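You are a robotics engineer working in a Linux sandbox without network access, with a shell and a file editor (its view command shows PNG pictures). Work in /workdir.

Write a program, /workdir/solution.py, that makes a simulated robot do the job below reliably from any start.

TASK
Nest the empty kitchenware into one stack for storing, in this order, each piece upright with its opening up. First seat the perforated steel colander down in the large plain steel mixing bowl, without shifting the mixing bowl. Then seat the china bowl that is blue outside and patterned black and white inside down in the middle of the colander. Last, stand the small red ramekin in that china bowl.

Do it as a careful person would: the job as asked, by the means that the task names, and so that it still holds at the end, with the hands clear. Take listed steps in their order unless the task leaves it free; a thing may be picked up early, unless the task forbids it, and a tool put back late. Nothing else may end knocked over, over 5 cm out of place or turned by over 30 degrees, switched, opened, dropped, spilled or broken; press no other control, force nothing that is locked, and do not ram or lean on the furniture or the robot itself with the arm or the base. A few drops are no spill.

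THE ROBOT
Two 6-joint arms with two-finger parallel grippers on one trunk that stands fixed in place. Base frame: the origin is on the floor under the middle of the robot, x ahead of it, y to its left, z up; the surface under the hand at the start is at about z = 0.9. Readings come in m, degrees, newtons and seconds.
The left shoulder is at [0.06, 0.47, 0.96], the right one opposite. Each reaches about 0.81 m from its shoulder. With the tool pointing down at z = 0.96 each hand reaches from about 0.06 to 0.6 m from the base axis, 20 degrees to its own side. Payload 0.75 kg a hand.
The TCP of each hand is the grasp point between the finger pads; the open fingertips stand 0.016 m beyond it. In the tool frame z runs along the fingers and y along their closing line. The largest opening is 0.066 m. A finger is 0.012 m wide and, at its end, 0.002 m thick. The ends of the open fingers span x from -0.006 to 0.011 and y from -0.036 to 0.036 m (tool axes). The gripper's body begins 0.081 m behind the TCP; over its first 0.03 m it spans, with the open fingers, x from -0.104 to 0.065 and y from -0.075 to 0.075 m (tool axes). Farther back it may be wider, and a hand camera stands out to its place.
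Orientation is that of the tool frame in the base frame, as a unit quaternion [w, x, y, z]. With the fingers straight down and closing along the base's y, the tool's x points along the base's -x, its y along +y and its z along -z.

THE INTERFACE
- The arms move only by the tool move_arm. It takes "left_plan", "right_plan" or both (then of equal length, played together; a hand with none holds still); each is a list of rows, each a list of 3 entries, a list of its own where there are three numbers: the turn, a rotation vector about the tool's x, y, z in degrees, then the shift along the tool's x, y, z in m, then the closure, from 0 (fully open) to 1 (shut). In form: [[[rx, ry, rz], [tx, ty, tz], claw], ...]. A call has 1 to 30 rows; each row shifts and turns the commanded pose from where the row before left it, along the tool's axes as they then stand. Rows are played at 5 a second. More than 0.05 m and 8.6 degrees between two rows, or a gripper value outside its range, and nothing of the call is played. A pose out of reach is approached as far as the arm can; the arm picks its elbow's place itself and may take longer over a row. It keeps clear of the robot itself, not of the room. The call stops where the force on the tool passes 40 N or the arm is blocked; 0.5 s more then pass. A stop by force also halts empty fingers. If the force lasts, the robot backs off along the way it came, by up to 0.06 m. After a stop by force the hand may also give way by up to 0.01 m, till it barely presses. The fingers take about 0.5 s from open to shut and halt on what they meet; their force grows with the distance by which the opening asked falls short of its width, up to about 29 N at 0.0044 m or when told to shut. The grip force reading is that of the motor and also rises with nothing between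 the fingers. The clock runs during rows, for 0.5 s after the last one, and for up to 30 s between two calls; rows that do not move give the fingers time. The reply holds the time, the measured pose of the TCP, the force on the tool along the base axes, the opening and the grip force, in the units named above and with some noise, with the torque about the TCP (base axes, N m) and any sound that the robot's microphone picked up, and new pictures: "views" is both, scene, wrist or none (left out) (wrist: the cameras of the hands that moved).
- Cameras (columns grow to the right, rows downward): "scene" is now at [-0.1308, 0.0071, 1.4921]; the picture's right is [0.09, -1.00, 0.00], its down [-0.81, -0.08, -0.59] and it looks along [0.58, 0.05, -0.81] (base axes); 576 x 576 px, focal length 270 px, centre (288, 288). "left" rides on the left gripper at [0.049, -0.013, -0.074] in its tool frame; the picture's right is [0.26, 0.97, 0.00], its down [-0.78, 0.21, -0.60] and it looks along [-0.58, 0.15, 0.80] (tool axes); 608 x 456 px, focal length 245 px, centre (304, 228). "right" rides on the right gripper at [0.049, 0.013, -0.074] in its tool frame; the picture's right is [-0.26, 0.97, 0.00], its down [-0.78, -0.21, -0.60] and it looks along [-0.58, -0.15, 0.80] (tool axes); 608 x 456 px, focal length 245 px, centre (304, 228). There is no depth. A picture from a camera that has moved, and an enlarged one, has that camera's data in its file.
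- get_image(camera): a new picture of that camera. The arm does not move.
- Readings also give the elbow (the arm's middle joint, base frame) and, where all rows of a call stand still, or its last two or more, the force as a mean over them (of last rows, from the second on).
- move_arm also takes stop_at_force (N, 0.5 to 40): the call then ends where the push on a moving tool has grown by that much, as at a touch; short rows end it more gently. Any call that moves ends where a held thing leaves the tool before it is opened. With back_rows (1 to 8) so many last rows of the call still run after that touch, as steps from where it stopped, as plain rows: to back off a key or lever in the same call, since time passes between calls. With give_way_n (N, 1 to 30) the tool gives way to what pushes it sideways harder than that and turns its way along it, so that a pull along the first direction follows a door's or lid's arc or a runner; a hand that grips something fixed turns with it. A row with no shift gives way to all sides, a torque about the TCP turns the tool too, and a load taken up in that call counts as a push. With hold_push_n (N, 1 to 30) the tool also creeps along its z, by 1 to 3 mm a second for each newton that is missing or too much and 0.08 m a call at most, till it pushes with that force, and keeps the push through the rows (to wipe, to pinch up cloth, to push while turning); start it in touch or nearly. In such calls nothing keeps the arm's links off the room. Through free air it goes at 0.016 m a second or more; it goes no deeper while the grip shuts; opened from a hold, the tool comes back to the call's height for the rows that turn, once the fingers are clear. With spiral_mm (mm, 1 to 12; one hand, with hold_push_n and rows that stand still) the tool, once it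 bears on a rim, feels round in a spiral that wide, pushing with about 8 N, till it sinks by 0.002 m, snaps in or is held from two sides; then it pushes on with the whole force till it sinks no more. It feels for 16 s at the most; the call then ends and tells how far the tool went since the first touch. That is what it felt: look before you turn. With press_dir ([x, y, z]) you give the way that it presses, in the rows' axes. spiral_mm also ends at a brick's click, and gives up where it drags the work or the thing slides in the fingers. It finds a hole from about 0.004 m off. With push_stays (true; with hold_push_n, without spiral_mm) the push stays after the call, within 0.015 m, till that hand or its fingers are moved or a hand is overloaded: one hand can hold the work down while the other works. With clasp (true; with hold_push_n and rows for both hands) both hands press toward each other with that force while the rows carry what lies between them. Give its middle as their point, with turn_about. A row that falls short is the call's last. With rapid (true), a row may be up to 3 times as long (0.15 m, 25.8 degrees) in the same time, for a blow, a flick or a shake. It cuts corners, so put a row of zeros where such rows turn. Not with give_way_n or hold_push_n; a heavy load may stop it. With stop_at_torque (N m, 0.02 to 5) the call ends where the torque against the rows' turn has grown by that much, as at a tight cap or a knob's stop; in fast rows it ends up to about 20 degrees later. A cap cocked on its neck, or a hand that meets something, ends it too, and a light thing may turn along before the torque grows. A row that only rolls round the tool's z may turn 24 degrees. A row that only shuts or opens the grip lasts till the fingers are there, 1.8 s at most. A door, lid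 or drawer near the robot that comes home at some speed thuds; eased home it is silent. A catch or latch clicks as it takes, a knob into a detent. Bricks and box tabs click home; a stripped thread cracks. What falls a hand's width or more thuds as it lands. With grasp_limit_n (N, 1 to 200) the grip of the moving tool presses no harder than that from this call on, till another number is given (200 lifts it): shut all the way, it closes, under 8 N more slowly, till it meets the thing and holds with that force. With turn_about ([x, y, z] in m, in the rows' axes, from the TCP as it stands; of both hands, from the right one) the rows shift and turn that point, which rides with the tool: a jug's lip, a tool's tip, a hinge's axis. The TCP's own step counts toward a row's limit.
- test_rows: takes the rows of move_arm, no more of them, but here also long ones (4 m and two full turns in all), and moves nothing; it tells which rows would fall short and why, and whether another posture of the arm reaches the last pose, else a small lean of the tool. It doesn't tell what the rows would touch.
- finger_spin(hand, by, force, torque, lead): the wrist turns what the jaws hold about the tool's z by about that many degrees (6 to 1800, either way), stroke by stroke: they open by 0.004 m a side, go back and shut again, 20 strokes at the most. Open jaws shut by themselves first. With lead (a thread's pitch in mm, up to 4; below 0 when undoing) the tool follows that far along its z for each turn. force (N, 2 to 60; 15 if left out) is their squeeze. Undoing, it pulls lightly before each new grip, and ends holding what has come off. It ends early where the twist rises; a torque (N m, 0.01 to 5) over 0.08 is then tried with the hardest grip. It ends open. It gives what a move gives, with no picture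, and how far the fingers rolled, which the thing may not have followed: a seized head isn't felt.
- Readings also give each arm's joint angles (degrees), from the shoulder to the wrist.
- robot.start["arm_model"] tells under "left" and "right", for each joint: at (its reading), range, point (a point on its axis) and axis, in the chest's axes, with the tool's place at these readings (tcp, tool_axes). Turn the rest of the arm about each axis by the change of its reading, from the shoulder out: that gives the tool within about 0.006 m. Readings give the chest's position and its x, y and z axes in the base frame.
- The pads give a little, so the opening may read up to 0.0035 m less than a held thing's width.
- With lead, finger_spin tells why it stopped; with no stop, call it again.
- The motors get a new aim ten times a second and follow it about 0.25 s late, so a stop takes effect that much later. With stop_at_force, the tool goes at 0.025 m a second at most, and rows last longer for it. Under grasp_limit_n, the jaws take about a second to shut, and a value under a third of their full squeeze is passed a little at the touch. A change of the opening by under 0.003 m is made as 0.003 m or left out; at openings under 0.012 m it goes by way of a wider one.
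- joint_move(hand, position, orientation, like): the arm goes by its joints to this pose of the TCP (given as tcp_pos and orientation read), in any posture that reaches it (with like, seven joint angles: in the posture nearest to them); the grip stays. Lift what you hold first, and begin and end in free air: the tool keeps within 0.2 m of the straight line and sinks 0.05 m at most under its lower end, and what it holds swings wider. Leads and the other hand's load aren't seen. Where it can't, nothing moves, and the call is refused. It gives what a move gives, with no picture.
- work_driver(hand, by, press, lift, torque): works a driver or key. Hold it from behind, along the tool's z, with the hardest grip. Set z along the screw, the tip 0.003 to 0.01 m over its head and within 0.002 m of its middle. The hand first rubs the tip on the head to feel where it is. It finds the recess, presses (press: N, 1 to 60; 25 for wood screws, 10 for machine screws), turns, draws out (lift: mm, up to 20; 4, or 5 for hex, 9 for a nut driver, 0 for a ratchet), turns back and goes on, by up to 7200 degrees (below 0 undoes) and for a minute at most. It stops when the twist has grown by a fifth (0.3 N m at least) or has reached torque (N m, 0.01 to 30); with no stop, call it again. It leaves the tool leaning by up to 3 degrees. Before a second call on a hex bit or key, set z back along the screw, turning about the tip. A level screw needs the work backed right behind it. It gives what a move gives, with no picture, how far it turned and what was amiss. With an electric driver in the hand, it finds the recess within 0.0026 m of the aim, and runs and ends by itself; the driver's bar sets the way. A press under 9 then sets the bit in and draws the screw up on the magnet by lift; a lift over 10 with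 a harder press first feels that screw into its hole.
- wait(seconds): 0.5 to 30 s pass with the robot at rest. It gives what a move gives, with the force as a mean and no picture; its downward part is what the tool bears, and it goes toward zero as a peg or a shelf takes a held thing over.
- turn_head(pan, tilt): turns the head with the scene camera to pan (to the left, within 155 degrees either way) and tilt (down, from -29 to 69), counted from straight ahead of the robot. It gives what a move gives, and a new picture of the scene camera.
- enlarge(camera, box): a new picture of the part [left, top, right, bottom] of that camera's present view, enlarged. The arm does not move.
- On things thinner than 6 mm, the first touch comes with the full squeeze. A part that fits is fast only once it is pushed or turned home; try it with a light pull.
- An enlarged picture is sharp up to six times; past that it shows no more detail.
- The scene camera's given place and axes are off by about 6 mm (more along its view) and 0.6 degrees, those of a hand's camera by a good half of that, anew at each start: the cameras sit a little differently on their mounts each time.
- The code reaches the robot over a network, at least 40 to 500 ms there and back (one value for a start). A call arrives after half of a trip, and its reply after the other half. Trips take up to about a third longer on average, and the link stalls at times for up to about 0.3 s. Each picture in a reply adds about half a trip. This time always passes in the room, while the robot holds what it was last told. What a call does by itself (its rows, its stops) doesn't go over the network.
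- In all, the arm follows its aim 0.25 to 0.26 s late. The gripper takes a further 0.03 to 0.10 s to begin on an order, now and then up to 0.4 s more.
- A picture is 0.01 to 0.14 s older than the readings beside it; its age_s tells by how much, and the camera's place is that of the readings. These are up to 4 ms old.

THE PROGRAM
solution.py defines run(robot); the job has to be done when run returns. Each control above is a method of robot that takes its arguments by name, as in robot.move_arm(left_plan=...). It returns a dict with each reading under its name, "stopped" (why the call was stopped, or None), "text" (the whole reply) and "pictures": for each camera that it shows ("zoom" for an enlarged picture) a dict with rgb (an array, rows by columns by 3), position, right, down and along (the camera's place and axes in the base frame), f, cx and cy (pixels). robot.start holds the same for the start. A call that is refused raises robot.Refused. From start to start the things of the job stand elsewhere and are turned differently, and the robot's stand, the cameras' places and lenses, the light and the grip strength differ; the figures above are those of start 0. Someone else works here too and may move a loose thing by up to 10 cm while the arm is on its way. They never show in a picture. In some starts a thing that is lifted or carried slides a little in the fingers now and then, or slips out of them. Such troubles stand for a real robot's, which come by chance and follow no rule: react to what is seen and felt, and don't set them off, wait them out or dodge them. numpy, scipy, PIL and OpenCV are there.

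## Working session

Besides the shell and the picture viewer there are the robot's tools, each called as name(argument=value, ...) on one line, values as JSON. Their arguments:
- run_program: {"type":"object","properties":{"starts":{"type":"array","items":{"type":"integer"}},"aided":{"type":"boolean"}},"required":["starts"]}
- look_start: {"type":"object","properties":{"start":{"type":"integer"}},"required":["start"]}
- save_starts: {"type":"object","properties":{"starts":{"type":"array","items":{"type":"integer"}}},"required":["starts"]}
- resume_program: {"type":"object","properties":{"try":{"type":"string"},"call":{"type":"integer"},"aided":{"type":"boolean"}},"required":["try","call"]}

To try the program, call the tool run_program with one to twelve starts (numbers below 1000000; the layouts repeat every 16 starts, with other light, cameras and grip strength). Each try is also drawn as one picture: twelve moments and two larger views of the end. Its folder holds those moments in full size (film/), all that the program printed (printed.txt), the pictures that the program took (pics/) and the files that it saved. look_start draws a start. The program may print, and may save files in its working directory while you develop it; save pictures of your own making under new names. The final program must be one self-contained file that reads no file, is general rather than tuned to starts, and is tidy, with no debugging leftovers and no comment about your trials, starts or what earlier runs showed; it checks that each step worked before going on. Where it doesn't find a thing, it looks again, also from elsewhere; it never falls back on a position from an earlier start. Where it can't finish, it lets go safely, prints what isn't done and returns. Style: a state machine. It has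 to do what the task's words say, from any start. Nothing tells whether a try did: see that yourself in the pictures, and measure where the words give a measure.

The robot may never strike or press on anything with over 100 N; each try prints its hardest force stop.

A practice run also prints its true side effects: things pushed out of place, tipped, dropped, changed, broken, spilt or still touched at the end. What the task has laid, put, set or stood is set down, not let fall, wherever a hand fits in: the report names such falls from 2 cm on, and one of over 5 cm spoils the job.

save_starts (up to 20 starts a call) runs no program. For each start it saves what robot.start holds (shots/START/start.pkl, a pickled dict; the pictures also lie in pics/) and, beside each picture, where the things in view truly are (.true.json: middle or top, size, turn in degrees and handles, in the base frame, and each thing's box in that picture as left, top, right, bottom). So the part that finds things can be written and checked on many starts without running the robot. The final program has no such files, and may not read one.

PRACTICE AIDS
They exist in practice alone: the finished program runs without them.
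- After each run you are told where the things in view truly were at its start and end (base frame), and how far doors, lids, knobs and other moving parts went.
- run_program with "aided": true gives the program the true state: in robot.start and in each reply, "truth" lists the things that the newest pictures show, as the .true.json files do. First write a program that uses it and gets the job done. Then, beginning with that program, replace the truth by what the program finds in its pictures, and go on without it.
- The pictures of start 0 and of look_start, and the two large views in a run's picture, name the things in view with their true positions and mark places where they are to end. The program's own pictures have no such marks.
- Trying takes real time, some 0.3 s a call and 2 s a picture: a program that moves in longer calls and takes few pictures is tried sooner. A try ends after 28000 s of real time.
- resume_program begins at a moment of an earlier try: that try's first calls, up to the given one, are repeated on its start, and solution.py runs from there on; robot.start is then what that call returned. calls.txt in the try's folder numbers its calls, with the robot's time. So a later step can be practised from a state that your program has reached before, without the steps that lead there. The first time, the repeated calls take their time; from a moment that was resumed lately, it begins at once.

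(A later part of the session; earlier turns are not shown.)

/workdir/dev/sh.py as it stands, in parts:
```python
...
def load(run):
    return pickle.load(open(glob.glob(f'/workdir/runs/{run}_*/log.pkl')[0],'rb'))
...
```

run_program(starts=[1,3,4,5,6,8,9,10,11,12,13,15], aided=true)

```text
start 1: the program ran to its end; ended at 184 s after 129 calls; force stops 0; side effects: none; picture: runs/007_start1/film.png
truly, at the start (base frame, m): colander middle [0.41, 0.23, 0.962], turned -90.0 degrees; steel mixing bowl middle [0.33, -0.093, 0.962], turned -89.0 degrees; serving bowl middle [0.335, -0.44, 0.937], turned 129.0 degrees; ramekin middle [0.558, -0.306, 0.923], turned -91.0 degrees; hot plate knob middle [0.57, 0.437, 0.942], turned to -90.0 degrees (shut -90.0, open 90.0); tea towel middle [0.365, 0.761, 0.903], its own corners [[0.265, 0.634, 0.901], [0.271, 0.634, 0.903], [0.27, 0.642, 0.904], [0.267, 0.645, 0.907]], 26% lying open; left table drawer middle [0.449, 0.54, 0.765], slid to 0.0 (shut 0.0, open 0.34); pork rind middle [0.555, -0.525, 0.946], turned -73.0 degrees; saucepan middle [0.664, 0.548, 1.032], turned 142.0 degrees; pork rind middle [0.608, -0.467, 0.948], turned -142.0 degrees; pork rind middle [0.581, -0.526, 0.957], turned -104.0 degrees; pork rind middle [0.604, -0.492, 0.945], turned -147.0 degrees
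truly, at the end (base frame, m): colander middle [0.329, -0.095, 0.974], turned -114.0 degrees; steel mixing bowl middle [0.329, -0.095, 0.962], turned -90.0 degrees; serving bowl middle [0.327, -0.09, 0.971], turned -153.0 degrees; ramekin middle [0.327, -0.091, 0.963], turned -30.0 degrees; pork rind middle [0.555, -0.525, 0.946], turned -73.0 degrees; pork rind middle [0.581, -0.526, 0.957], turned -104.0 degrees; hot plate knob middle [0.57, 0.437, 0.942], turned to -90.0 degrees (shut -90.0, open 90.0); pork rind middle [0.581, -0.535, 0.939], turned -68.0 degrees; pork rind middle [0.604, -0.492, 0.945], turned -147.0 degrees; pork rind middle [0.587, -0.567, 0.931], turned -36.0 degrees; pork rind middle [0.6, -0.579, 0.95], turned -49.0 degrees; pork rind middle [0.604, -0.515, 0.933], turned -166.0 degrees; pork rind middle [0.621, -0.543, 0.958], turned 22.0 degrees; pork rind middle [0.613, -0.558, 0.941], turned -25.0 degrees; pork rind middle [0.619, -0.53, 0.941], turned 174.0 degrees; large glass bowl middle [0.615, -0.525, 0.938], turned -90.0 degrees
truly, parts that move: hot plate knob turns from -90 (shut) to 90 (open) degrees: -90 at the start, -90 to -90 on the way, -90 at the end; left table drawer slides from 0 (shut) to 340 (open) mm: 0 at the start, 0 to 0 on the way, 0 at the end; blender speed dial turns from -60 (shut) to 60 (open) degrees: -60 at the start, -60 to -60 on the way, -60 at the end; middle table drawer slides from 0 (shut) to 340 (open) mm: 0 at the start, 0 to 0 on the way, 0 at the end; blender pulse button slides from 0 (shut) to 3 (open) mm: -0 at the start, -0 to -0 on the way, -0 at the end; right table drawer slides from 0 (shut) to 340 (open) mm: 0 at the start, 0 to 0 on the way, 0 at the end
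All pieces are nested.

start 3: the program ran to its end; ended at 150 s after 121 calls; force stops 0; side effects: none; picture: runs/007_start3/film.png
truly, at the start (base frame, m): colander middle [0.41, 0.23, 0.962], turned -90.0 degrees; steel mixing bowl middle [0.39, -0.089, 0.962], turned -88.0 degrees; serving bowl middle [0.337, -0.354, 0.937], turned 8.0 degrees; ramekin middle [0.607, -0.339, 0.923], turned -39.0 degrees; hot plate knob middle [0.57, 0.437, 0.942], turned to -90.0 degrees (shut -90.0, open 90.0); tea towel middle [0.365, 0.761, 0.903], its own corners [[0.265, 0.634, 0.901], [0.271, 0.634, 0.903], [0.27, 0.642, 0.904], [0.267, 0.645, 0.907]], 26% lying open; left table drawer middle [0.449, 0.54, 0.765], slid to 0.0 (shut 0.0, open 0.34); saucepan middle [0.664, 0.548, 1.032], turned 142.0 degrees; pork rind middle [0.608, -0.467, 0.948], turned -142.0 degrees; pork rind middle [0.581, -0.526, 0.957], turned -104.0 degrees
truly, at the end (base frame, m): colander middle [0.392, -0.081, 0.974], turned -118.0 degrees; steel mixing bowl middle [0.392, -0.081, 0.962], turned -89.0 degrees; serving bowl middle [0.396, -0.079, 0.971], turned 36.0 degrees; ramekin middle [0.397, -0.08, 0.963], turned -10.0 degrees; pork rind middle [0.555, -0.525, 0.946], turned -73.0 degrees; pork rind middle [0.581, -0.526, 0.957], turned -104.0 degrees; hot plate knob middle [0.57, 0.437, 0.942], turned to -90.0 degrees (shut -90.0, open 90.0); pork rind middle [0.581, -0.535, 0.939], turned -68.0 degrees; pork rind middle [0.604, -0.492, 0.945], turned -147.0 degrees; pork rind middle [0.608, -0.467, 0.948], turned -142.0 degrees; pork rind middle [0.587, -0.567, 0.931], turned -36.0 degrees; pork rind middle [0.6, -0.579, 0.95], turned -49.0 degrees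; pork rind middle [0.604, -0.515, 0.933], turned -166.0 degrees; pork rind middle [0.621, -0.543, 0.958], turned 22.0 degrees; pork rind middle [0.613, -0.558, 0.941], turned -25.0 degrees; pork rind middle [0.619, -0.53, 0.941], turned 174.0 degrees
truly, parts that move: hot plate knob turns from -90 (shut) to 90 (open) degrees: -90 at the start, -90 to -90 on the way, -90 at the end; left table drawer slides from 0 (shut) to 340 (open) mm: 0 at the start, 0 to 0 on the way, 0 at the end; blender speed dial turns from -60 (shut) to 60 (open) degrees: -60 at the start, -60 to -60 on the way, -60 at the end; middle table drawer slides from 0 (shut) to 340 (open) mm: 0 at the start, 0 to 0 on the way, 0 at the end; blender pulse button slides from 0 (shut) to 3 (open) mm: -0 at the start, -0 to -0 on the way, -0 at the end; right table drawer slides from 0 (shut) to 340 (open) mm: 0 at the start, 0 to 0 on the way, 0 at the end
All pieces are nested.

start 4: the program ran to its end; ended at 169 s after 121 calls; force stops 0; side effects: none; picture: runs/007_start4/film.png
truly, at the start (base frame, m): colander middle [0.424, 0.349, 0.962], turned 7.0 degrees; steel mixing bowl middle [0.37, 0.062, 0.962], turned 178.0 degrees; serving bowl middle [0.34, -0.226, 0.937], turned 39.0 degrees; ramekin middle [0.579, -0.126, 0.923], turned 40.0 degrees; pork rind middle [0.555, -0.375, 0.946], turned -72.0 degrees; pork rind middle [0.581, -0.376, 0.957], turned -104.0 degrees; pork rind middle [0.6, -0.429, 0.95], turned -49.0 degrees; pork rind middle [0.581, -0.385, 0.939], turned -68.0 degrees; hot plate knob middle [0.57, 0.587, 0.942], turned to -90.0 degrees (shut -90.0, open 90.0); pork rind middle [0.587, -0.417, 0.931], turned -36.0 degrees; pork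 rind middle [0.614, -0.408, 0.941], turned -25.0 degrees; pork rind middle [0.621, -0.393, 0.958], turned 22.0 degrees; pork rind middle [0.619, -0.38, 0.941], turned 174.0 degrees; pork rind middle [0.634, -0.428, 0.949], turned -23.0 degrees; large glass bowl middle [0.615, -0.375, 0.938], turned -90.0 degrees; pork rind middle [0.608, -0.317, 0.948], turned -142.0 degrees
truly, at the end (base frame, m): colander middle [0.371, 0.062, 0.974], turned -7.0 degrees; steel mixing bowl middle [0.371, 0.062, 0.962], turned 178.0 degrees; serving bowl middle [0.371, 0.061, 0.971], turned 64.0 degrees; ramekin middle [0.37, 0.061, 0.963], turned 73.0 degrees; pork rind middle [0.581, -0.376, 0.957], turned -104.0 degrees; pork rind middle [0.6, -0.429, 0.95], turned -49.0 degrees; hot plate knob middle [0.57, 0.587, 0.942], turned to -90.0 degrees (shut -90.0, open 90.0); pork rind middle [0.621, -0.393, 0.958], turned 22.0 degrees; large glass bowl middle [0.615, -0.375, 0.938], turned -90.0 degrees; pork rind middle [0.608, -0.317, 0.948], turned -142.0 degrees; corn tortilla middle [0.596, -0.601, 0.906], its own corners [[0.543, -0.548, 0.906], [0.543, -0.654, 0.906], [0.649, -0.654, 0.906], [0.649, -0.548, 0.906]], 100% lying open; corn tortilla middle [0.595, -0.614, 0.908], its own corners [[0.521, -0.604, 0.908], [0.585, -0.688, 0.907], [0.67, -0.625, 0.908], [0.605, -0.539, 0.908]], 100% lying open; pork rind middle [0.649, -0.398, 0.943], turned 63.0 degrees; blue plate middle [0.6, -0.605, 0.91], turned -90.0 degrees; pork rind middle [0.638, -0.354, 0.944], turned 141.0 degrees; corn tortilla middle [0.611, -0.596, 0.909], its own corners [[0.546, -0.632, 0.909], [0.647, -0.662, 0.909], [0.677, -0.559, 0.912], [0.574, -0.53, 0.909]], 100% lying open
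truly, parts that move: hot plate knob turns from -90 (shut) to 90 (open) degrees: -90 at the start, -90 to -90 on the way, -90 at the end; blender speed dial turns from -60 (shut) to 60 (open) degrees: -60 at the start, -60 to -60 on the way, -60 at the end; blender pulse button slides from 0 (shut) to 3 (open) mm: -0 at the start, -0 to -0 on the way, -0 at the end; middle table drawer slides from 0 (shut) to 340 (open) mm: 0 at the start, 0 to 0 on the way, 0 at the end; left table drawer slides from 0 (shut) to 340 (open) mm: 0 at the start, 0 to 0 on the way, 0 at the end; right table drawer slides from 0 (shut) to 340 (open) mm: 0 at the start, 0 to 0 on the way, 0 at the end
colander: it is not where it was
All pieces are nested.

start 5: the program ran to its end; ended at 182 s after 117 calls; force stops 0; side effects: none; picture: runs/007_start5/film.png
truly, at the start (base frame, m): colander middle [0.41, 0.28, 0.962], turned -90.0 degrees; steel mixing bowl middle [0.4, 0.0, 0.962], turned -90.0 degrees; serving bowl middle [0.326, -0.28, 0.937], turned -119.0 degrees; ramekin middle [0.603, -0.296, 0.923], turned 146.0 degrees; pork rind middle [0.555, -0.475, 0.946], turned -72.0 degrees; pork rind middle [0.581, -0.476, 0.957], turned -104.0 degrees; hot plate knob middle [0.57, 0.487, 0.942], turned to -90.0 degrees (shut -90.0, open 90.0); pork rind middle [0.581, -0.485, 0.939], turned -68.0 degrees; pork rind middle [0.586, -0.43, 0.934], turned -150.0 degrees; pork rind middle [0.587, -0.517, 0.931], turned -36.0 degrees; pork rind middle [0.6, -0.529, 0.95], turned -49.0 degrees; pork rind middle [0.604, -0.441, 0.945], turned -147.0 degrees; pork rind middle [0.608, -0.417, 0.948], turned -142.0 degrees; pork rind middle [0.604, -0.464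, 0.933], turned -166.0 degrees; pork rind middle [0.621, -0.493, 0.958], turned 22.0 degrees; pork rind middle [0.614, -0.508, 0.941], turned -25.0 degrees
truly, at the end (base frame, m): colander middle [0.396, 0.005, 0.974], turned -104.0 degrees; steel mixing bowl middle [0.396, 0.005, 0.962], turned -89.0 degrees; serving bowl middle [0.394, 0.001, 0.971], turned -119.0 degrees; ramekin middle [0.394, 0.002, 0.963], turned 154.0 degrees; pork rind middle [0.555, -0.475, 0.946], turned -72.0 degrees; pork rind middle [0.581, -0.476, 0.957], turned -104.0 degrees; hot plate knob middle [0.57, 0.487, 0.942], turned to -90.0 degrees (shut -90.0, open 90.0); pork rind middle [0.581, -0.485, 0.939], turned -68.0 degrees; pork rind middle [0.586, -0.43, 0.934], turned -150.0 degrees; pork rind middle [0.587, -0.517, 0.931], turned -36.0 degrees; pork rind middle [0.6, -0.529, 0.95], turned -49.0 degrees; pork rind middle [0.604, -0.441, 0.945], turned -147.0 degrees; pork rind middle [0.608, -0.417, 0.948], turned -142.0 degrees; pork rind middle [0.604, -0.464, 0.933], turned -166.0 degrees; pork rind middle [0.621, -0.493, 0.958], turned 22.0 degrees; pork rind middle [0.614, -0.508, 0.941], turned -25.0 degrees
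truly, parts that move: hot plate knob turns from -90 (shut) to 90 (open) degrees: -90 at the start, -90 to -90 on the way, -90 at the end; left table drawer slides from 0 (shut) to 340 (open) mm: 0 at the start, 0 to 0 on the way, 0 at the end; blender speed dial turns from -60 (shut) to 60 (open) degrees: -60 at the start, -60 to -60 on the way, -60 at the end; middle table drawer slides from 0 (shut) to 340 (open) mm: 0 at the start, 0 to 0 on the way, 0 at the end; blender pulse button slides from 0 (shut) to 3 (open) mm: -0 at the start, -0 to -0 on the way, -0 at the end; right table drawer slides from 0 (shut) to 340 (open) mm: 0 at the start, 0 to 0 on the way, 0 at the end
All pieces are nested.

start 6: the program ran to its end; ended at 181 s after 137 calls; force stops 0; side effects: none; picture: runs/007_start6/film.png
truly, at the start (base frame, m): colander middle [0.41, 0.18, 0.962], turned -90.0 degrees; steel mixing bowl middle [0.4, -0.1, 0.962], turned -90.0 degrees; serving bowl middle [0.368, -0.43, 0.937], turned 78.0 degrees; ramekin middle [0.668, -0.308, 0.923], turned -177.0 degrees; hot plate knob middle [0.57, 0.387, 0.942], turned to -90.0 degrees (shut -90.0, open 90.0); tea towel middle [0.365, 0.711, 0.903], its own corners [[0.265, 0.584, 0.901], [0.271, 0.584, 0.903], [0.27, 0.592, 0.904], [0.267, 0.595, 0.907]], 26% lying open; left table drawer middle [0.449, 0.49, 0.765], slid to 0.0 (shut 0.0, open 0.34); saucepan middle [0.664, 0.498, 1.032], turned 142.0 degrees; blender pulse button middle [0.603, -0.13, 0.949], slid to -0.0 (shut 0.0, open 0.003); blender lid middle [0.695, -0.099, 1.248], turned 89.0 degrees; clear filler cap middle [0.695, -0.098, 1.245], turned 89.0 degrees; blender jar middle [0.695, -0.111, 1.138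], turned 89.0 degrees
truly, at the end (base frame, m): colander middle [0.4, -0.1, 0.974], turned -99.0 degrees; steel mixing bowl middle [0.401, -0.1, 0.962], turned -90.0 degrees; serving bowl middle [0.397, -0.101, 0.971], turned 108.0 degrees; ramekin middle [0.397, -0.1, 0.963], turned -118.0 degrees; pork rind middle [0.581, -0.576, 0.957], turned -104.0 degrees; tea towel middle [0.365, 0.711, 0.903], its own corners [[0.265, 0.584, 0.901], [0.271, 0.584, 0.903], [0.27, 0.592, 0.904], [0.267, 0.595, 0.907]], 26% lying open; hot plate knob middle [0.57, 0.387, 0.942], turned to -90.0 degrees (shut -90.0, open 90.0); pork rind middle [0.586, -0.53, 0.934], turned -150.0 degrees; pork rind middle [0.608, -0.517, 0.948], turned -142.0 degrees; pork rind middle [0.604, -0.542, 0.945], turned -147.0 degrees; pork rind middle [0.587, -0.617, 0.931], turned -36.0 degrees; pork rind middle [0.621, -0.593, 0.958], turned 22.0 degrees; pork rind middle [0.6, -0.629, 0.95], turned -49.0 degrees; large glass bowl middle [0.615, -0.575, 0.938], turned -90.0 degrees; pork rind middle [0.619, -0.58, 0.941], turned 174.0 degrees; pork rind middle [0.638, -0.522, 0.939], turned 154.0 degrees
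truly, parts that move: hot plate knob turns from -90 (shut) to 90 (open) degrees: -90 at the start, -90 to -90 on the way, -90 at the end; left table drawer slides from 0 (shut) to 340 (open) mm: 0 at the start, 0 to 0 on the way, 0 at the end; blender pulse button slides from 0 (shut) to 3 (open) mm: -0 at the start, -0 to -0 on the way, -0 at the end; blender speed dial turns from -60 (shut) to 60 (open) degrees: -60 at the start, -60 to -60 on the way, -60 at the end; middle table drawer slides from 0 (shut) to 340 (open) mm: 0 at the start, 0 to 0 on the way, 0 at the end; right table drawer slides from 0 (shut) to 340 (open) mm: 0 at the start, 0 to 0 on the way, 0 at the end
ramekin: a move was stopped: stopped in row 16 (right hand): the held thing left the tool; the commanded pose is now the measured one
All pieces are nested.

start 8: the program ran to its end; ended at 208 s after 141 calls; force stops 0; side effects: none; picture: runs/007_start8/film.png
truly, at the start (base frame, m): colander middle [0.41, 0.23, 0.962], turned -90.0 degrees; steel mixing bowl middle [0.4, -0.05, 0.962], turned -90.0 degrees; serving bowl middle [0.39, -0.369, 0.937], turned 27.0 degrees; ramekin middle [0.644, -0.27, 0.923], turned 148.0 degrees; hot plate knob middle [0.57, 0.437, 0.942], turned to -90.0 degrees (shut -90.0, open 90.0); tea towel middle [0.365, 0.761, 0.903], its own corners [[0.265, 0.634, 0.901], [0.271, 0.634, 0.903], [0.27, 0.642, 0.904], [0.267, 0.645, 0.907]], 26% lying open; left table drawer middle [0.449, 0.54, 0.765], slid to 0.0 (shut 0.0, open 0.34); saucepan middle [0.664, 0.548, 1.032], turned 142.0 degrees
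truly, at the end (base frame, m): colander middle [0.401, -0.051, 0.974], turned -109.0 degrees; steel mixing bowl middle [0.401, -0.051, 0.962], turned -91.0 degrees; serving bowl middle [0.4, -0.056, 0.971], turned 73.0 degrees; ramekin middle [0.4, -0.057, 0.963], turned -169.0 degrees; pork rind middle [0.555, -0.525, 0.946], turned -73.0 degrees; pork rind middle [0.581, -0.526, 0.957], turned -104.0 degrees; hot plate knob middle [0.57, 0.437, 0.942], turned to -90.0 degrees (shut -90.0, open 90.0); pork rind middle [0.581, -0.535, 0.939], turned -68.0 degrees; pork rind middle [0.586, -0.48, 0.934], turned -150.0 degrees; pork rind middle [0.608, -0.467, 0.948], turned -142.0 degrees; pork rind middle [0.604, -0.492, 0.945], turned -147.0 degrees; pork rind middle [0.604, -0.515, 0.933], turned -166.0 degrees; pork rind middle [0.6, -0.579, 0.95], turned -49.0 degrees; pork rind middle [0.621, -0.543, 0.958], turned 22.0 degrees; pork rind middle [0.619, -0.53, 0.941], turned 174.0 degrees; large glass bowl middle [0.615, -0.525, 0.938], turned -90.0 degrees
truly, parts that move: hot plate knob turns from -90 (shut) to 90 (open) degrees: -90 at the start, -90 to -90 on the way, -90 at the end; left table drawer slides from 0 (shut) to 340 (open) mm: 0 at the start, 0 to 0 on the way, 0 at the end; blender speed dial turns from -60 (shut) to 60 (open) degrees: -60 at the start, -60 to -60 on the way, -60 at the end; middle table drawer slides from 0 (shut) to 340 (open) mm: 0 at the start, 0 to 0 on the way, 0 at the end; blender pulse button slides from 0 (shut) to 3 (open) mm: -0 at the start, -0 to -0 on the way, -0 at the end; right table drawer slides from 0 (shut) to 340 (open) mm: 0 at the start, 0 to 0 on the way, 0 at the end
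ramekin: it is not in the fingers
All pieces are nested.

start 9: the program ran to its end; ended at 194 s after 140 calls; force stops 0; side effects: none; picture: runs/007_start9/film.png
truly, at the start (base frame, m): colander middle [0.41, 0.28, 0.962], turned -90.0 degrees; steel mixing bowl middle [0.4, 0.0, 0.962], turned -90.0 degrees; serving bowl middle [0.331, -0.352, 0.937], turned -52.0 degrees; ramekin middle [0.652, -0.199, 0.923], turned 77.0 degrees; pork rind middle [0.555, -0.475, 0.946], turned -72.0 degrees; pork rind middle [0.581, -0.476, 0.957], turned -104.0 degrees; hot plate knob middle [0.57, 0.487, 0.942], turned to -90.0 degrees (shut -90.0, open 90.0); pork rind middle [0.567, -0.46, 0.932], turned -95.0 degrees; pork rind middle [0.581, -0.485, 0.939], turned -68.0 degrees; pork rind middle [0.586, -0.43, 0.934], turned -150.0 degrees; pork rind middle [0.587, -0.517, 0.931], turned -36.0 degrees; pork rind middle [0.6, -0.529, 0.95], turned -49.0 degrees; pork rind middle [0.604, -0.441, 0.945], turned -147.0 degrees; pork rind middle [0.608, -0.417, 0.948], turned -142.0 degrees; pork rind middle [0.604, -0.464, 0.933], turned -166.0 degrees; pork rind middle [0.621, -0.493, 0.958], turned 22.0 degrees
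truly, at the end (base frame, m): colander middle [0.4, 0.0, 0.974], turned -107.0 degrees; steel mixing bowl middle [0.4, 0.0, 0.962], turned -89.0 degrees; serving bowl middle [0.402, 0.006, 0.971], turned 12.0 degrees; ramekin middle [0.402, 0.007, 0.963], turned 151.0 degrees; pork rind middle [0.581, -0.476, 0.957], turned -104.0 degrees; hot plate knob middle [0.57, 0.487, 0.942], turned to -90.0 degrees (shut -90.0, open 90.0); pork rind middle [0.581, -0.485, 0.939], turned -68.0 degrees; pork rind middle [0.587, -0.517, 0.931], turned -36.0 degrees; pork rind middle [0.6, -0.529, 0.95], turned -49.0 degrees; pork rind middle [0.621, -0.493, 0.958], turned 22.0 degrees; pork rind middle [0.614, -0.508, 0.941], turned -25.0 degrees; large glass bowl middle [0.615, -0.475, 0.938], turned -90.0 degrees; pork rind middle [0.634, -0.528, 0.949], turned -23.0 degrees; pork rind middle [0.638, -0.454, 0.944], turned 141.0 degrees; pork rind middle [0.652, -0.448, 0.963], turned 115.0 degrees; pork rind middle [0.649, -0.498, 0.943], turned 63.0 degrees
truly, parts that move: hot plate knob turns from -90 (shut) to 90 (open) degrees: -90 at the start, -90 to -90 on the way, -90 at the end; right table drawer slides from 0 (shut) to 340 (open) mm: 0 at the start, 0 to 0 on the way, 0 at the end; left table drawer slides from 0 (shut) to 340 (open) mm: 0 at the start, 0 to 0 on the way, 0 at the end; blender speed dial turns from -60 (shut) to 60 (open) degrees: -60 at the start, -60 to -60 on the way, -60 at the end; middle table drawer slides from 0 (shut) to 340 (open) mm: 0 at the start, 0 to 0 on the way, 0 at the end; blender pulse button slides from 0 (shut) to 3 (open) mm: -0 at the start, -0 to -0 on the way, -0 at the end
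colander: it is not where it was
china bowl: it is not where it was
All pieces are nested.

start 10: the program ran to its end; ended at 222 s after 145 calls; force stops 0; side effects: none; picture: runs/007_start10/film.png
truly, at the start (base frame, m): colander middle [0.41, 0.23, 0.962], turned -90.0 degrees; steel mixing bowl middle [0.378, -0.082, 0.962], turned 1.0 degrees; serving bowl middle [0.326, -0.382, 0.937], turned 96.0 degrees; ramekin middle [0.643, -0.227, 0.923], turned 154.0 degrees; hot plate knob middle [0.57, 0.437, 0.942], turned to -90.0 degrees (shut -90.0, open 90.0); tea towel middle [0.365, 0.761, 0.903], its own corners [[0.265, 0.634, 0.901], [0.271, 0.634, 0.903], [0.27, 0.642, 0.904], [0.267, 0.645, 0.907]], 26% lying open; left table drawer middle [0.449, 0.54, 0.765], slid to 0.0 (shut 0.0, open 0.34); saucepan middle [0.664, 0.548, 1.032], turned 142.0 degrees; blender pulse button middle [0.603, -0.08, 0.949], slid to -0.0 (shut 0.0, open 0.003)
truly, at the end (base frame, m): colander middle [0.38, -0.077, 0.974], turned -122.0 degrees; steel mixing bowl middle [0.38, -0.077, 0.962], turned 0.0 degrees; serving bowl middle [0.38, -0.08, 0.971], turned 111.0 degrees; ramekin middle [0.38, -0.081, 0.963], turned -134.0 degrees; pork rind middle [0.555, -0.525, 0.946], turned -73.0 degrees; pork rind middle [0.581, -0.526, 0.957], turned -104.0 degrees; hot plate knob middle [0.57, 0.437, 0.942], turned to -90.0 degrees (shut -90.0, open 90.0); pork rind middle [0.581, -0.535, 0.939], turned -68.0 degrees; pork rind middle [0.586, -0.48, 0.934], turned -150.0 degrees; pork rind middle [0.608, -0.467, 0.948], turned -142.0 degrees; pork rind middle [0.604, -0.492, 0.945], turned -147.0 degrees; pork rind middle [0.587, -0.567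, 0.931], turned -36.0 degrees; pork rind middle [0.604, -0.515, 0.933], turned -166.0 degrees; pork rind middle [0.6, -0.579, 0.95], turned -49.0 degrees; pork rind middle [0.621, -0.543, 0.958], turned 22.0 degrees; pork rind middle [0.613, -0.558, 0.941], turned -25.0 degrees
truly, parts that move: hot plate knob turns from -90 (shut) to 90 (open) degrees: -90 at the start, -90 to -90 on the way, -90 at the end; left table drawer slides from 0 (shut) to 340 (open) mm: 0 at the start, 0 to 0 on the way, 0 at the end; blender pulse button slides from 0 (shut) to 3 (open) mm: -0 at the start, -0 to -0 on the way, -0 at the end; blender speed dial turns from -60 (shut) to 60 (open) degrees: -60 at the start, -60 to -60 on the way, -60 at the end; middle table drawer slides from 0 (shut) to 340 (open) mm: 0 at the start, 0 to 0 on the way, 0 at the end; right table drawer slides from 0 (shut) to 340 (open) mm: 0 at the start, 0 to 0 on the way, 0 at the end
colander: it is not where it was
colander: it is not where it was
All pieces are nested.

start 11: the program ran to its end; ended at 149 s after 115 calls; force stops 0; side effects: none; picture: runs/007_start11/film.png
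truly, at the start (base frame, m): colander middle [0.41, 0.28, 0.962], turned -90.0 degrees; steel mixing bowl middle [0.4, 0.0, 0.962], turned -90.0 degrees; serving bowl middle [0.362, -0.327, 0.937], turned 75.0 degrees; ramekin middle [0.614, -0.273, 0.923], turned -94.0 degrees; hot plate knob middle [0.57, 0.487, 0.942], turned to -90.0 degrees (shut -90.0, open 90.0); tea towel middle [0.365, 0.811, 0.903], its own corners [[0.265, 0.684, 0.901], [0.271, 0.684, 0.903], [0.27, 0.692, 0.904], [0.267, 0.695, 0.907]], 26% lying open; left table drawer middle [0.449, 0.59, 0.765], slid to 0.0 (shut 0.0, open 0.34); saucepan middle [0.664, 0.598, 1.032], turned 142.0 degrees
truly, at the end (base frame, m): colander middle [0.4, 0.0, 0.974], turned -115.0 degrees; steel mixing bowl middle [0.4, 0.0, 0.962], turned -90.0 degrees; serving bowl middle [0.401, 0.004, 0.971], turned 147.0 degrees; ramekin middle [0.402, 0.004, 0.963], turned -84.0 degrees; pork rind middle [0.555, -0.475, 0.946], turned -73.0 degrees; pork rind middle [0.581, -0.476, 0.957], turned -104.0 degrees; hot plate knob middle [0.57, 0.487, 0.942], turned to -90.0 degrees (shut -90.0, open 90.0); pork rind middle [0.581, -0.485, 0.939], turned -68.0 degrees; pork rind middle [0.587, -0.517, 0.931], turned -36.0 degrees; pork rind middle [0.6, -0.529, 0.95], turned -49.0 degrees; pork rind middle [0.608, -0.417, 0.948], turned -142.0 degrees; pork rind middle [0.621, -0.493, 0.958], turned 22.0 degrees; pork rind middle [0.613, -0.508, 0.941], turned -25.0 degrees; pork rind middle [0.619, -0.48, 0.941], turned 174.0 degrees; large glass bowl middle [0.615, -0.475, 0.938], turned -90.0 degrees; pork rind middle [0.634, -0.528, 0.949], turned -23.0 degrees
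truly, parts that move: hot plate knob turns from -90 (shut) to 90 (open) degrees: -90 at the start, -90 to -90 on the way, -90 at the end; left table drawer slides from 0 (shut) to 340 (open) mm: 0 at the start, 0 to 0 on the way, 0 at the end; blender speed dial turns from -60 (shut) to 60 (open) degrees: -60 at the start, -60 to -60 on the way, -60 at the end; middle table drawer slides from 0 (shut) to 340 (open) mm: 0 at the start, 0 to 0 on the way, 0 at the end; blender pulse button slides from 0 (shut) to 3 (open) mm: -0 at the start, -0 to -0 on the way, -0 at the end; right table drawer slides from 0 (shut) to 340 (open) mm: 0 at the start, 0 to 0 on the way, 0 at the end
All pieces are nested.

start 12: the program ran to its end; ended at 213 s after 115 calls; force stops 0; side effects: ramekin was let fall 3 cm into its place; picture: runs/007_start12/film.png
truly, at the start (base frame, m): colander middle [0.46, 0.28, 0.962], turned -90.0 degrees; steel mixing bowl middle [0.45, 0.0, 0.962], turned -90.0 degrees; serving bowl middle [0.448, -0.295, 0.937], turned -179.0 degrees; ramekin middle [0.696, -0.283, 0.923], turned 78.0 degrees; hot plate knob middle [0.62, 0.487, 0.942], turned to -90.0 degrees (shut -90.0, open 90.0); tea towel middle [0.415, 0.811, 0.903], its own corners [[0.315, 0.684, 0.901], [0.321, 0.684, 0.903], [0.32, 0.692, 0.904], [0.317, 0.695, 0.907]], 26% lying open
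truly, at the end (base frame, m): colander middle [0.451, 0.0, 0.974], turned -116.0 degrees; steel mixing bowl middle [0.452, 0.0, 0.962], turned -90.0 degrees; serving bowl middle [0.448, -0.001, 0.971], turned -152.0 degrees; ramekin middle [0.45, -0.001, 0.963], turned 100.0 degrees; pork rind middle [0.631, -0.476, 0.957], turned -104.0 degrees; hot plate knob middle [0.62, 0.487, 0.942], turned to -90.0 degrees (shut -90.0, open 90.0); pork rind middle [0.65, -0.529, 0.95], turned -49.0 degrees; pork rind middle [0.658, -0.417, 0.948], turned -142.0 degrees; pork rind middle [0.671, -0.493, 0.958], turned 22.0 degrees; pork rind middle [0.669, -0.48, 0.941], turned 174.0 degrees; large glass bowl middle [0.665, -0.475, 0.938], turned -90.0 degrees; tea towel middle [0.415, 0.811, 0.903], its own corners [[0.315, 0.684, 0.901], [0.321, 0.684, 0.903], [0.32, 0.692, 0.904], [0.317, 0.695, 0.907]], 26% lying open; pork rind middle [0.684, -0.528, 0.949], turned -23.0 degrees; pork rind middle [0.688, -0.454, 0.944], turned 141.0 degrees; pork rind middle [0.702, -0.448, 0.963], turned 115.0 degrees
truly, parts that move: hot plate knob turns from -90 (shut) to 90 (open) degrees: -90 at the start, -90 to -90 on the way, -90 at the end; left table drawer slides from 0 (shut) to 340 (open) mm: 0 at the start, 0 to 0 on the way, 0 at the end; blender speed dial turns from -60 (shut) to 60 (open) degrees: -60 at the start, -60 to -60 on the way, -60 at the end; middle table drawer slides from 0 (shut) to 340 (open) mm: 0 at the start, 0 to 0 on the way, 0 at the end; blender pulse button slides from 0 (shut) to 3 (open) mm: -0 at the start, -0 to -0 on the way, -0 at the end; right table drawer slides from 0 (shut) to 340 (open) mm: 0 at the start, 0 to 0 on the way, 0 at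 the end
All pieces are nested.

start 13: the program ran to its end; ended at 181 s after 127 calls; force stops 0; side effects: none; picture: runs/007_start13/film.png
truly, at the start (base frame, m): colander middle [0.41, 0.28, 0.962], turned -90.0 degrees; steel mixing bowl middle [0.4, 0.0, 0.962], turned -90.0 degrees; serving bowl middle [0.379, -0.328, 0.937], turned 103.0 degrees; ramekin middle [0.568, -0.256, 0.923], turned -26.0 degrees; pork rind middle [0.555, -0.475, 0.946], turned -72.0 degrees; pork rind middle [0.581, -0.476, 0.957], turned -104.0 degrees; hot plate knob middle [0.57, 0.487, 0.942], turned to -90.0 degrees (shut -90.0, open 90.0); pork rind middle [0.581, -0.485, 0.939], turned -68.0 degrees; pork rind middle [0.586, -0.43, 0.934], turned -150.0 degrees; pork rind middle [0.587, -0.517, 0.931], turned -36.0 degrees; pork rind middle [0.6, -0.529, 0.95], turned -49.0 degrees; pork rind middle [0.604, -0.441, 0.945], turned -147.0 degrees; pork rind middle [0.608, -0.417, 0.948], turned -142.0 degrees; pork rind middle [0.604, -0.464, 0.933], turned -166.0 degrees; pork rind middle [0.621, -0.493, 0.958], turned 22.0 degrees; pork rind middle [0.614, -0.508, 0.941], turned -25.0 degrees
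truly, at the end (base frame, m): colander middle [0.4, 0.001, 0.974], turned -108.0 degrees; steel mixing bowl middle [0.401, 0.001, 0.962], turned -90.0 degrees; serving bowl middle [0.399, 0.004, 0.971], turned 148.0 degrees; ramekin middle [0.399, 0.005, 0.963], turned -3.0 degrees; pork rind middle [0.555, -0.475, 0.946], turned -72.0 degrees; pork rind middle [0.581, -0.476, 0.957], turned -104.0 degrees; pork rind middle [0.581, -0.485, 0.939], turned -68.0 degrees; hot plate knob middle [0.57, 0.487, 0.942], turned to -90.0 degrees (shut -90.0, open 90.0); pork rind middle [0.587, -0.517, 0.931], turned -36.0 degrees; pork rind middle [0.6, -0.529, 0.95], turned -49.0 degrees; pork rind middle [0.604, -0.441, 0.945], turned -147.0 degrees; pork rind middle [0.604, -0.464, 0.933], turned -166.0 degrees; pork rind middle [0.621, -0.493, 0.958], turned 22.0 degrees; pork rind middle [0.614, -0.508, 0.941], turned -25.0 degrees; pork rind middle [0.619, -0.48, 0.941], turned 174.0 degrees; large glass bowl middle [0.615, -0.475, 0.938], turned -90.0 degrees
truly, parts that move: hot plate knob turns from -90 (shut) to 90 (open) degrees: -90 at the start, -90 to -90 on the way, -90 at the end; left table drawer slides from 0 (shut) to 340 (open) mm: 0 at the start, 0 to 0 on the way, 0 at the end; blender speed dial turns from -60 (shut) to 60 (open) degrees: -60 at the start, -60 to -60 on the way, -60 at the end; middle table drawer slides from 0 (shut) to 340 (open) mm: 0 at the start, 0 to 0 on the way, 0 at the end; blender pulse button slides from 0 (shut) to 3 (open) mm: -0 at the start, -0 to -0 on the way, -0 at the end; right table drawer slides from 0 (shut) to 340 (open) mm: 0 at the start, 0 to 0 on the way, 0 at the end
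china bowl: it is not where it was
All pieces are nested.

start 15: the program ran to its end; ended at 204 s after 129 calls; force stops 0; side effects: none; picture: runs/007_start15/film.png
truly, at the start (base frame, m): colander middle [0.41, 0.23, 0.962], turned -90.0 degrees; steel mixing bowl middle [0.4, -0.05, 0.962], turned -90.0 degrees; serving bowl middle [0.298, -0.351, 0.937], turned -89.0 degrees; ramekin middle [0.528, -0.313, 0.923], turned 131.0 degrees; hot plate knob middle [0.57, 0.437, 0.942], turned to -90.0 degrees (shut -90.0, open 90.0); tea towel middle [0.365, 0.761, 0.903], its own corners [[0.265, 0.634, 0.901], [0.271, 0.634, 0.903], [0.27, 0.642, 0.904], [0.267, 0.645, 0.907]], 26% lying open; left table drawer middle [0.449, 0.54, 0.765], slid to 0.0 (shut 0.0, open 0.34); saucepan middle [0.664, 0.548, 1.032], turned 142.0 degrees; blender lid middle [0.695, -0.049, 1.248], turned 89.0 degrees; clear filler cap middle [0.695, -0.048, 1.245], turned 89.0 degrees; blender jar middle [0.695, -0.061, 1.138], turned 89.0 degrees
truly, at the end (base frame, m): colander middle [0.373, -0.008, 0.974], turned -105.0 degrees; steel mixing bowl middle [0.373, -0.008, 0.962], turned -90.0 degrees; serving bowl middle [0.298, -0.351, 0.937], turned -89.0 degrees; ramekin middle [0.528, -0.313, 0.923], turned 131.0 degrees; pork rind middle [0.555, -0.525, 0.946], turned -73.0 degrees; pork rind middle [0.581, -0.526, 0.957], turned -104.0 degrees; hot plate knob middle [0.57, 0.437, 0.942], turned to -90.0 degrees (shut -90.0, open 90.0); pork rind middle [0.581, -0.535, 0.939], turned -68.0 degrees; pork rind middle [0.586, -0.48, 0.934], turned -150.0 degrees; pork rind middle [0.604, -0.492, 0.945], turned -147.0 degrees; pork rind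 middle [0.608, -0.467, 0.948], turned -142.0 degrees; pork rind middle [0.587, -0.567, 0.931], turned -36.0 degrees; pork rind middle [0.6, -0.579, 0.95], turned -49.0 degrees; pork rind middle [0.604, -0.515, 0.933], turned -166.0 degrees; pork rind middle [0.621, -0.543, 0.958], turned 22.0 degrees; pork rind middle [0.613, -0.558, 0.941], turned -25.0 degrees
truly, parts that move: hot plate knob turns from -90 (shut) to 90 (open) degrees: -90 at the start, -90 to -90 on the way, -90 at the end; left table drawer slides from 0 (shut) to 340 (open) mm: 0 at the start, 0 to 0 on the way, 0 at the end; blender speed dial turns from -60 (shut) to 60 (open) degrees: -60 at the start, -60 to -60 on the way, -60 at the end; middle table drawer slides from 0 (shut) to 340 (open) mm: 0 at the start, 0 to 0 on the way, 0 at the end; blender pulse button slides from 0 (shut) to 3 (open) mm: -0 at the start, -0 to -0 on the way, -0 at the end
colander: it sits crooked in the stack
colander: it is not where it was
colander: it is not where it was
colander: it is not where it was
colander: it is not where it was
colander: it is not where it was
colander: it is not where it was
colander: it is not where it was
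Not done: nesting the colander, the china bowl, the ramekin.
```

```bash
cd /workdir/dev && python3 summ.py 7; sed -n '1,/== close_in colander t=1[0-9][0-9]/p' /workdir/runs/007_start15/dev.txt | head -90 | cut -c1-175
```

```text
1(1) t=184 F=27 | col drop 2 t1>3 m2 | ser drop 14 t3>2 m2 | ram drop 2 t2>2 m2 || 0/974/2 5/971/2 1/963/2
3(3) t=150 F=26 | col drop 5 t3>1 m4 | ser drop 13 t7>2 m8 | ram drop 5 t1>2 m8 || 0/974/2 4/971/2 1/963/2
4(4) t=169 F=35 | col drop 3 t3>3 m1 | ser drop 16 t8>0 m1 | ram drop 4 t1>0 m1 || 0/974/0 1/971/0 1/963/0
       colander: it is not where it was
5(5) t=182 F=34 | col drop 7 t2>3 m6 | ser drop 14 t8>1 m6 | ram drop 4 t1>1 m6 || 0/974/1 4/971/1 1/963/1
6(6) t=181 F=33 | col drop 5 t3>1 m0 | ser drop 15 t10>1 m1 | ram drop 7 t3>1 m1 || 1/974/1 3/971/1 1/963/1
       ramekin: a move was stopped: stopped in row 16 (right hand): the held thing left the tool; the commanded pose is now the measured one
8(8) t=208 F=31 | col drop 7 t3>2 m1 | ser drop 11 t7>1 m1 | ram drop 3 t1>1 m1 || 0/974/1 5/971/1 1/963/1
       ramekin: it is not in the fingers
9(9) t=194 F=35 | col drop 6 t4>1 m0 | ser drop 15 t7>1 m0 | ram drop 0 t1>1 m0 || 0/974/1 6/971/1 1/963/1
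       colander: it is not where it was
       china bowl: it is not where it was
10(10) t=221 F=32 | col drop 5 t3>3 m0 | ser drop 8 t10>2 m5 | ram drop 4 t2>2 m5 || 0/974/2 3/971/2 1/963/2
       colander: it is not where it was
       colander: it is not where it was
11(11) t=149 F=29 | col drop 5 t4>1 m0 | ser drop 12 t6>1 m0 | ram drop 6 t10>1 m0 || 0/974/1 4/971/1 1/963/1
12(12) t=213 F=31 | col drop 5 t3>3 m1 | ser drop 11 t8>1 m2 | ram drop 50 t1>1 m2 || 1/974/1 3/971/1 2/963/1
13(13) t=181 F=33 | col drop 6 t4>2 m0 | ser drop 9 t7>2 m1 | ram drop 0 t1>2 m1 || 1/974/2 3/971/2 1/963/2
       china bowl: it is not where it was
15(15) t=204 F=25 | col drop 5 t3>3 m50 || 0/974/3 351/937/0 233/923/0
       colander: it sits crooked in the stack
       colander: it is not where it was
       colander: it is not where it was
       colander: it is not where it was
       colander: it is not where it was
       colander: it is not where it was
       colander: it is not where it was
       colander: it is not where it was
       Not done: nesting the colander, the china bowl, the ramekin.
== survey mixing bowl t=0.0
   #1 r t=2.4 p=[ 302.9 -470.6 1156.5] lag=[ 3.  -0.5 -3.4] F=15 gap=66.0 over=-123 
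   #3 fit mix s s=0.71 move=[ 2.1 -2.7 -2.5] axis=[ 0.5 -1.1] err=[-13.5   8.5  -1.9] true=[400. -50. 962.] tilt 0
      find_handles 159 0.15
   #4 fit mix s s=0.69 move=[ 2.8 -0.2 -2.6] axis=[ 0.5 -1.1] err=[-13.4   8.5  -2.1] true=[400. -50. 962.] tilt 0
== locate colander t=3.5
   #6 fit col s s=0.69 move=[ 5.3  2.4 -4.7] axis=[0.1 0.3] err=[ 0.2 -3.  -4.2] true=[410. 230. 962.] tilt 0
      find_handles 88 0.67
      plan_pinch left 145 [r 111 d 28 [14. -0.]] gap 0.046 cost 3.7
      plan_pinch right -141 [r 111 d 25 [28. 27.]] gap 0.046 cost 33.0
== sight_stack colander t=5.8
   #8 fit mix s s=0.69 move=[-0.2  0.   0.2] axis=[0. 0.] err=[-5.5 -2.   0.7] true=[400. -50. 962.] tilt 0
   #9 r t=11.0 p=[ 230.6 -259.2 1312. ] lag=[-1.4 -4.1  1.4] F=21 gap=66.0 over=-19 
   #10 fit mix r s=0.68 move=[-32.    7.  -12.8] axis=[2.9 1.7] err=[-40.7   3.2 -12.2] true=[400. -50. 962.] tilt 0
   #11 fit mix r s=0.76 move=[1.4 0.4 0.1] axis=[3.6 0.2] err=[-40.1   5.1 -12.1] true=[400. -50. 962.] tilt 0
== approach colander t=11.0
   #12 l t=14.6 p=[ 302.4  299.3 1081.7] lag=[ 2.2 -0.2 -2.1] F=11 gap=46.0 over=-187 
== close_in colander t=14.6
   #13 fit col l s=0.74 move=[ 4.7  9.5 -6. ] axis=[-4.6 -2.6] err=[ 4.7  7.5 -5.2] true=[410. 230. 962.] tilt 0
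   #14 l t=17.2 p=[ 314.2  298.7 1016.2] lag=[-1.9 -2.   3.7] F=7 gap=46.0 over=-241 
   #15 l t=18.8 p=[ 323.5  301.8 1001.3] lag=[1.1 0.2 2.3] F=5 gap=46.0 over=-243 
== grasp colander t=18.8
   #16 l t=20.6 p=[ 323.7  301.3 1001. ] lag=[ 1.3 -0.3  2. ] F=5 gap=2.7 over=-243 
== lift colander t=20.6
   #17 l t=24.2 p=[ 325.9  304.9 1168. ] lag=[-1.4  1.4 -4. ] F=20 gap=3.7 over=-103 
   #18 fit col l s=0.76 move=[ 0.4  0.5 -7.9] axis=[ 3.7 -2.6] err=[  8.4   3.4 -10.3] true=[ 404.  240. 1119.] tilt 8
== carry colander t=24.2
      plan_seating side 0 tip 3 foot [0.  0.  3.2] now [ 14.3 298.  139.6] grip [r 111 d 27 [18.  0.]] read [r 111 d 33 [18.  0.]]
   #19 l t=27.9 p=[ 331.    47.5 1155.8] lag=[-1.4  2.5 -9.5] F=25 gap=3.7 over=-18 
   #20 fit col l s=0.56 move=[-4.6  4.1 -4.6] axis=[-5.2  5.6] err=[ 3.4 -2.6 -9.3] true=[ 386.  -43. 1128.] tilt 7
== lower colander t=27.9
   #21 fit col sr s=0.70 move=[ 4.2  3.  -0.2] axis=[2.5 6.3] err=[-1.3  0.1 -3.7] true=[ 386.  -43. 1128.] tilt 7
   #21 fit mix sr s=0.75 move=[ 0.1 -0.1 -0.1] axis=[0.  0.1] err=[-5.4 -2.2  0.4] true=[400. -50. 962.] tilt 0
      plan_seating side 0 tip 2 foot [0.  0.  2.1] now [-12.5   2.3 150.7] grip [r 104 d 27 [16. -0.]] read [r 103 d 39 [19.  6.]]
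   #23 l t=31.3 p=[ 342.7   31.4 1085.9] lag=[ 0.3  2.6 -4.9] F=3 gap=3.7 over=-30 
   #24 fit col sr s=0.74 move=[-2.3 -1.7  0.4] axis=[ 1.2 -0.8] err=[-4.4 -2.3 -0.5] true=[ 399.  -54. 1046.] tilt 1
   #24 fit mix sr s=0.57 move=[-0.1 -0.1  0.4] axis=[-0.   0.3] err=[-5.6 -2.4  0.9] true=[400. -50. 962.] tilt 0
      plan_seating side 0 tip 2 foot [0.  0.  2.1] now [-1.2 -3.4 71.4] grip [r 104 d 28 [16.  1.]] read [r 103 d 39 [19.  7.]]
   #26 l t=34.2 p=[ 341.1   30.6 1040.7] lag=[  0.4   1.7 -10.6] F=8 gap=3.7 over=-49 
   #27 fit col sr s=0.75 move=[ 0.3  0.2 -0. ] axis=[ 1.9 -2.3] err=[-4.6 -2.  -0.3] true=[400. -52. 998.] tilt 3
   #27 fit mix sr s=0.58 move=[ 0.9 -0.1 -0.8] axis=[-0.2 -0.1] err=[-4.3 -2.  -0.3] true=[400. -50. 962.] tilt 0
      plan_seating side 0 tip 2 foot [0.  0.  2.1] now [-1.2  0.6 23.7] grip [r 104 d 28 [16.  1.]] read [r 103 d 40 [19.  7.]]
   #29 l t=36.8 p=[ 341.8   29.8 1020.4] lag=[  1.2   0.1 -15.7] F=14 gap=3.7 over=-61 
   #30 fit col sr s=0.76 move=[1.  0.3 0.2] axis=[ 1.1 -2.4] err=[-4.7 -1.8 -0.8] true=[402. -53. 979.] tilt 3
   #30 fit mix sr s=0.58 move=[ 1.   0.3 -1.3] axis=[-0.3  0.1] err=[-4.2 -1.8 -0.8] true=[400. -50. 962.] tilt 0
      plan_seating side 0 tip 2 foot [0.  0.  2.1] now [ 1.6 -0.2  4.2] grip [r 105 d 28 [16.  1.]] read [r 103 d 40 [19.  7.]]
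== release colander t=36.8
   #32 l t=39.5 p=[ 342.4   28.4 1021.4] lag=[  1.8  -1.3 -14.7] F=19 gap=13.7 over=-61 
   #33 l t=41.6 p=[ 337.5   31.1 1048. ] lag=[  2.4  -2.2 -27.6] F=11 gap=13.7 over=-45 
   #34 l t=43.2 p=[ 327.9   38.6 1115.3] lag=[-0.2  0.8 -8.3] F=19 gap=13.7 over=-17 
   #35 l t=46.4 p=[ 301.3  470.1 1154.4] lag=[ 1.2  0.2 -5.5] F=9 gap=13.7 over=-123 
== inspect colander t=46.4
   #36 fit col sr s=0.62 move=[-23.4  40.2   3. ] axis=[ 4.  -0.8] err=[-6.3 -2.9  1.2] true=[373.  -8. 974.] tilt 3
   #36 fit mix sr s=0.15 FAIL move=[-8.2 19.6 -0. ] axis=[-1.2 -0.4] err=[ 14.6 -24.    0.5] true=[373.  -8. 962.] tilt 0
colander: it sits crooked in the stack
== recover colander t=46.4
   #38 r t=49.8 p=[ 297.8 -469.5 1162.6] lag=[-2.1  0.6  2.7] F=8 gap=66.0 over=-123 
== locate colander t=49.8
   #40 fit col s s=0.46 move=[ 16.8 -13.2  -9.3] axis=[-0.9 -2.5] err=[ 279.8 -627.5  -20.7] true=[373.  -8. 974.] tilt 3
      find_handles 86 0.26
      plan_pinch right 165 [r 111 d 28 [14. -0.]] gap 0.046 cost 3.7
== sight_stack colander t=50.9
   #42 fit mix s s=0.45 move=[-7.5 29.4 -4.3] axis=[ 4.8 -3.6] err=[  8.7 -10.6  -3.5] true=[373.  -8. 962.] tilt 0
   #43 l t=56.4 p=[ 226.6  211.1 1304.4] lag=[-4.3 -1.5 -0. ] F=21 gap=13.7 over=-20 
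   #44 fit mix l s=0.74 move=[ 28.3   7.8 -17.9] axis=[ 0.1 -2.2] err=[ 42.1  -4.3 -17.3] true=[373.  -8. 962.] tilt 0
   #45 fit mix l s=0.80 move=[ 0.4 -0.1  0.5] axis=[ 1.  -2.8] err=[ 41.5  -3.8 -16.7] true=[373.  -8. 962.] tilt 0
== approach colander t=56.4
   #46 r t=61.3 p=[ 514.  -593.9 1082.1] lag=[ 1.3 -1.5 -1.7] F=8 gap=46.0 over=-62 
== close_in colander t=61.3
   #47 fit col r s=0.26 FAIL move=[ 1.7 -2.  -5.8] axis=[ 2.3 -3.4] err=[ 263.  -616.2  -17.2] true=[373.  -8. 974.] tilt 3
colander: it is not where it was
== recover colander t=61.3
   #48 r t=63.5 p=[ 507.3 -592.4 1120.9] lag=[-0.7 -0.9 -2.6] F=21 gap=46.0 over=-40 
   #49 r t=64.7 p=[ 506.1 -593.4 1138.4] lag=[-0.9 -0.9 -3.3] F=23 gap=46.0 over=-28 
   #50 r t=68.9 p=[ 305.2 -472.1 1157. ] lag=[ 5.3 -2.  -2.9] F=13 gap=46.0 over=-123 
   #51 l t=71.7 p=[ 296.5  468.9 1164.2] lag=[-3.6 -1.   4.3] F=6 gap=13.7 over=-123 
== locate colander t=71.7
   #53 fit col s s=0.48 move=[ 16.8 -13.1  -9.3] axis=[-0.9 -2.3] err=[ 279.8 -627.5  -20.7] true=[373.  -8. 974.] tilt 3
      find_handles 86 0.26
      plan_pinch right 165 [r 111 d 28 [14. -0.]] gap 0.046 cost 3.7
== sight_stack colander t=72.8
   #55 fit mix s s=0.63 move=[-15.8  12.9  -3.7] axis=[-0.5  0.2] err=[-1.3 -2.  -3.2] true=[373.  -8. 962.] tilt 0
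   #56 l t=78.3 p=[ 212.5  228.4 1312.6] lag=[-4.7  0.8 -0.6] F=20 gap=13.7 over=-17 
   #57 fit mix l s=0.77 move=[ 44.6  -3.6 -15.6] axis=[ 0.5 -3.5] err=[ 42.2  -1.6 -15. ] true=[373.  -8. 962.] tilt 0
   #58 fit mix l s=0.82 move=[ 2.2 -1.9 -2.5] axis=[ 1.1 -2.8] err=[ 43.7  -4.2 -17.5] true=[373.  -8. 962.] tilt 0
== approach colander t=78.3
   #59 r t=83.2 p=[ 513.7 -595.1 1078.2] lag=[ 0.9 -2.8 -5.6] F=13 gap=46.0 over=-62 
== close_in colander t=83.2
   #60 fit col r s=0.26 FAIL move=[ 1.7 -4.7 -9.1] axis=[ 2.8 -2.4] err=[ 262.7 -619.8  -20.5] true=[373.  -8. 974.] tilt 3
colander: it is not where it was
```

```bash
cd /workdir/runs/007_start15; ls film; sed -n 30,40p calls.txt | cut -c1-200; cat printed.txt | tail -5; python3 - <<'E'
import pickle
L=pickle.load(open('log.pkl','rb'))['log']
for n in range(29,37):
    x=L[n]; print(n,x['call'],x.get('clock'),x.get('left_force'),x.get('left_torque'),x.get('left_grasp_force'),[(t['name'][:5],t['centre'],t['tilt']) for t in x.get('truth') or [] if t['name'] in('colander','steel mixing bowl')],[l for l in x['text'].split('\n') if 'sound' in l or 'hear' in l])
E
```

```text
00_0s.png
01_8s.png
02_34s.png
03_51s.png
04_69s.png
05_83s.png
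06_105s.png
07_119s.png
08_139s.png
09_160s.png
10_183s.png
11_204s.png
30 36.9 s enlarge
31 37.0 s enlarge
32 39.5 s move_arm
33 41.6 s move_arm
34 43.2 s move_arm
35 46.4 s move_arm
36 46.5 s enlarge
37 46.6 s enlarge
38 49.8 s move_arm
39 50.9 s turn_head
40 51.6 s enlarge
colander: it is not where it was
colander: it is not where it was
colander: it is not where it was
Not done: nesting the colander, the china bowl, the ramekin.

29 move_arm 36.8 [6.2, -11.8, 2.8] [0.78, 0.31, 0.05] 27.0 [('colan', [0.402, -0.053, 0.979], 3), ('steel', [0.4, -0.05, 0.962], 0)] []
30 enlarge None None None None [('colan', [0.402, -0.053, 0.979], 3), ('steel', [0.4, -0.05, 0.962], 0)] []
31 enlarge None None None None [('colan', [0.402, -0.053, 0.979], 3), ('steel', [0.4, -0.05, 0.962], 0)] []
32 move_arm 39.5 [9.5, -16.3, 4.7] [0.35, 0.24, 0.04] 0.2 [('colan', [0.401, -0.052, 0.975], 1), ('steel', [0.4, -0.05, 0.962], 0)] []
33 move_arm 41.6 [1.2, -1.4, -10.4] [-0.35, -0.23, -0.01] 0.2 [('colan', [0.393, -0.041, 0.982], 12), ('steel', [0.39, -0.037, 0.969], 10)] []
34 move_arm 43.2 [-7.0, 13.2, -11.1] [-0.39, -0.07, -0.05] 0.1 [('colan', [0.373, -0.008, 0.974], 3), ('steel', [0.373, -0.008, 0.963], 0)] []
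35 move_arm 46.4 [-1.3, -0.9, -8.4] [-0.09, -0.38, -0.01] 0.1 [('colan', [0.373, -0.008, 0.974], 3), ('steel', [0.373, -0.008, 0.962], 0)] []
36 enlarge None None None None [('colan', [0.373, -0.008, 0.974], 3), ('steel', [0.373, -0.008, 0.962], 0)] []
```

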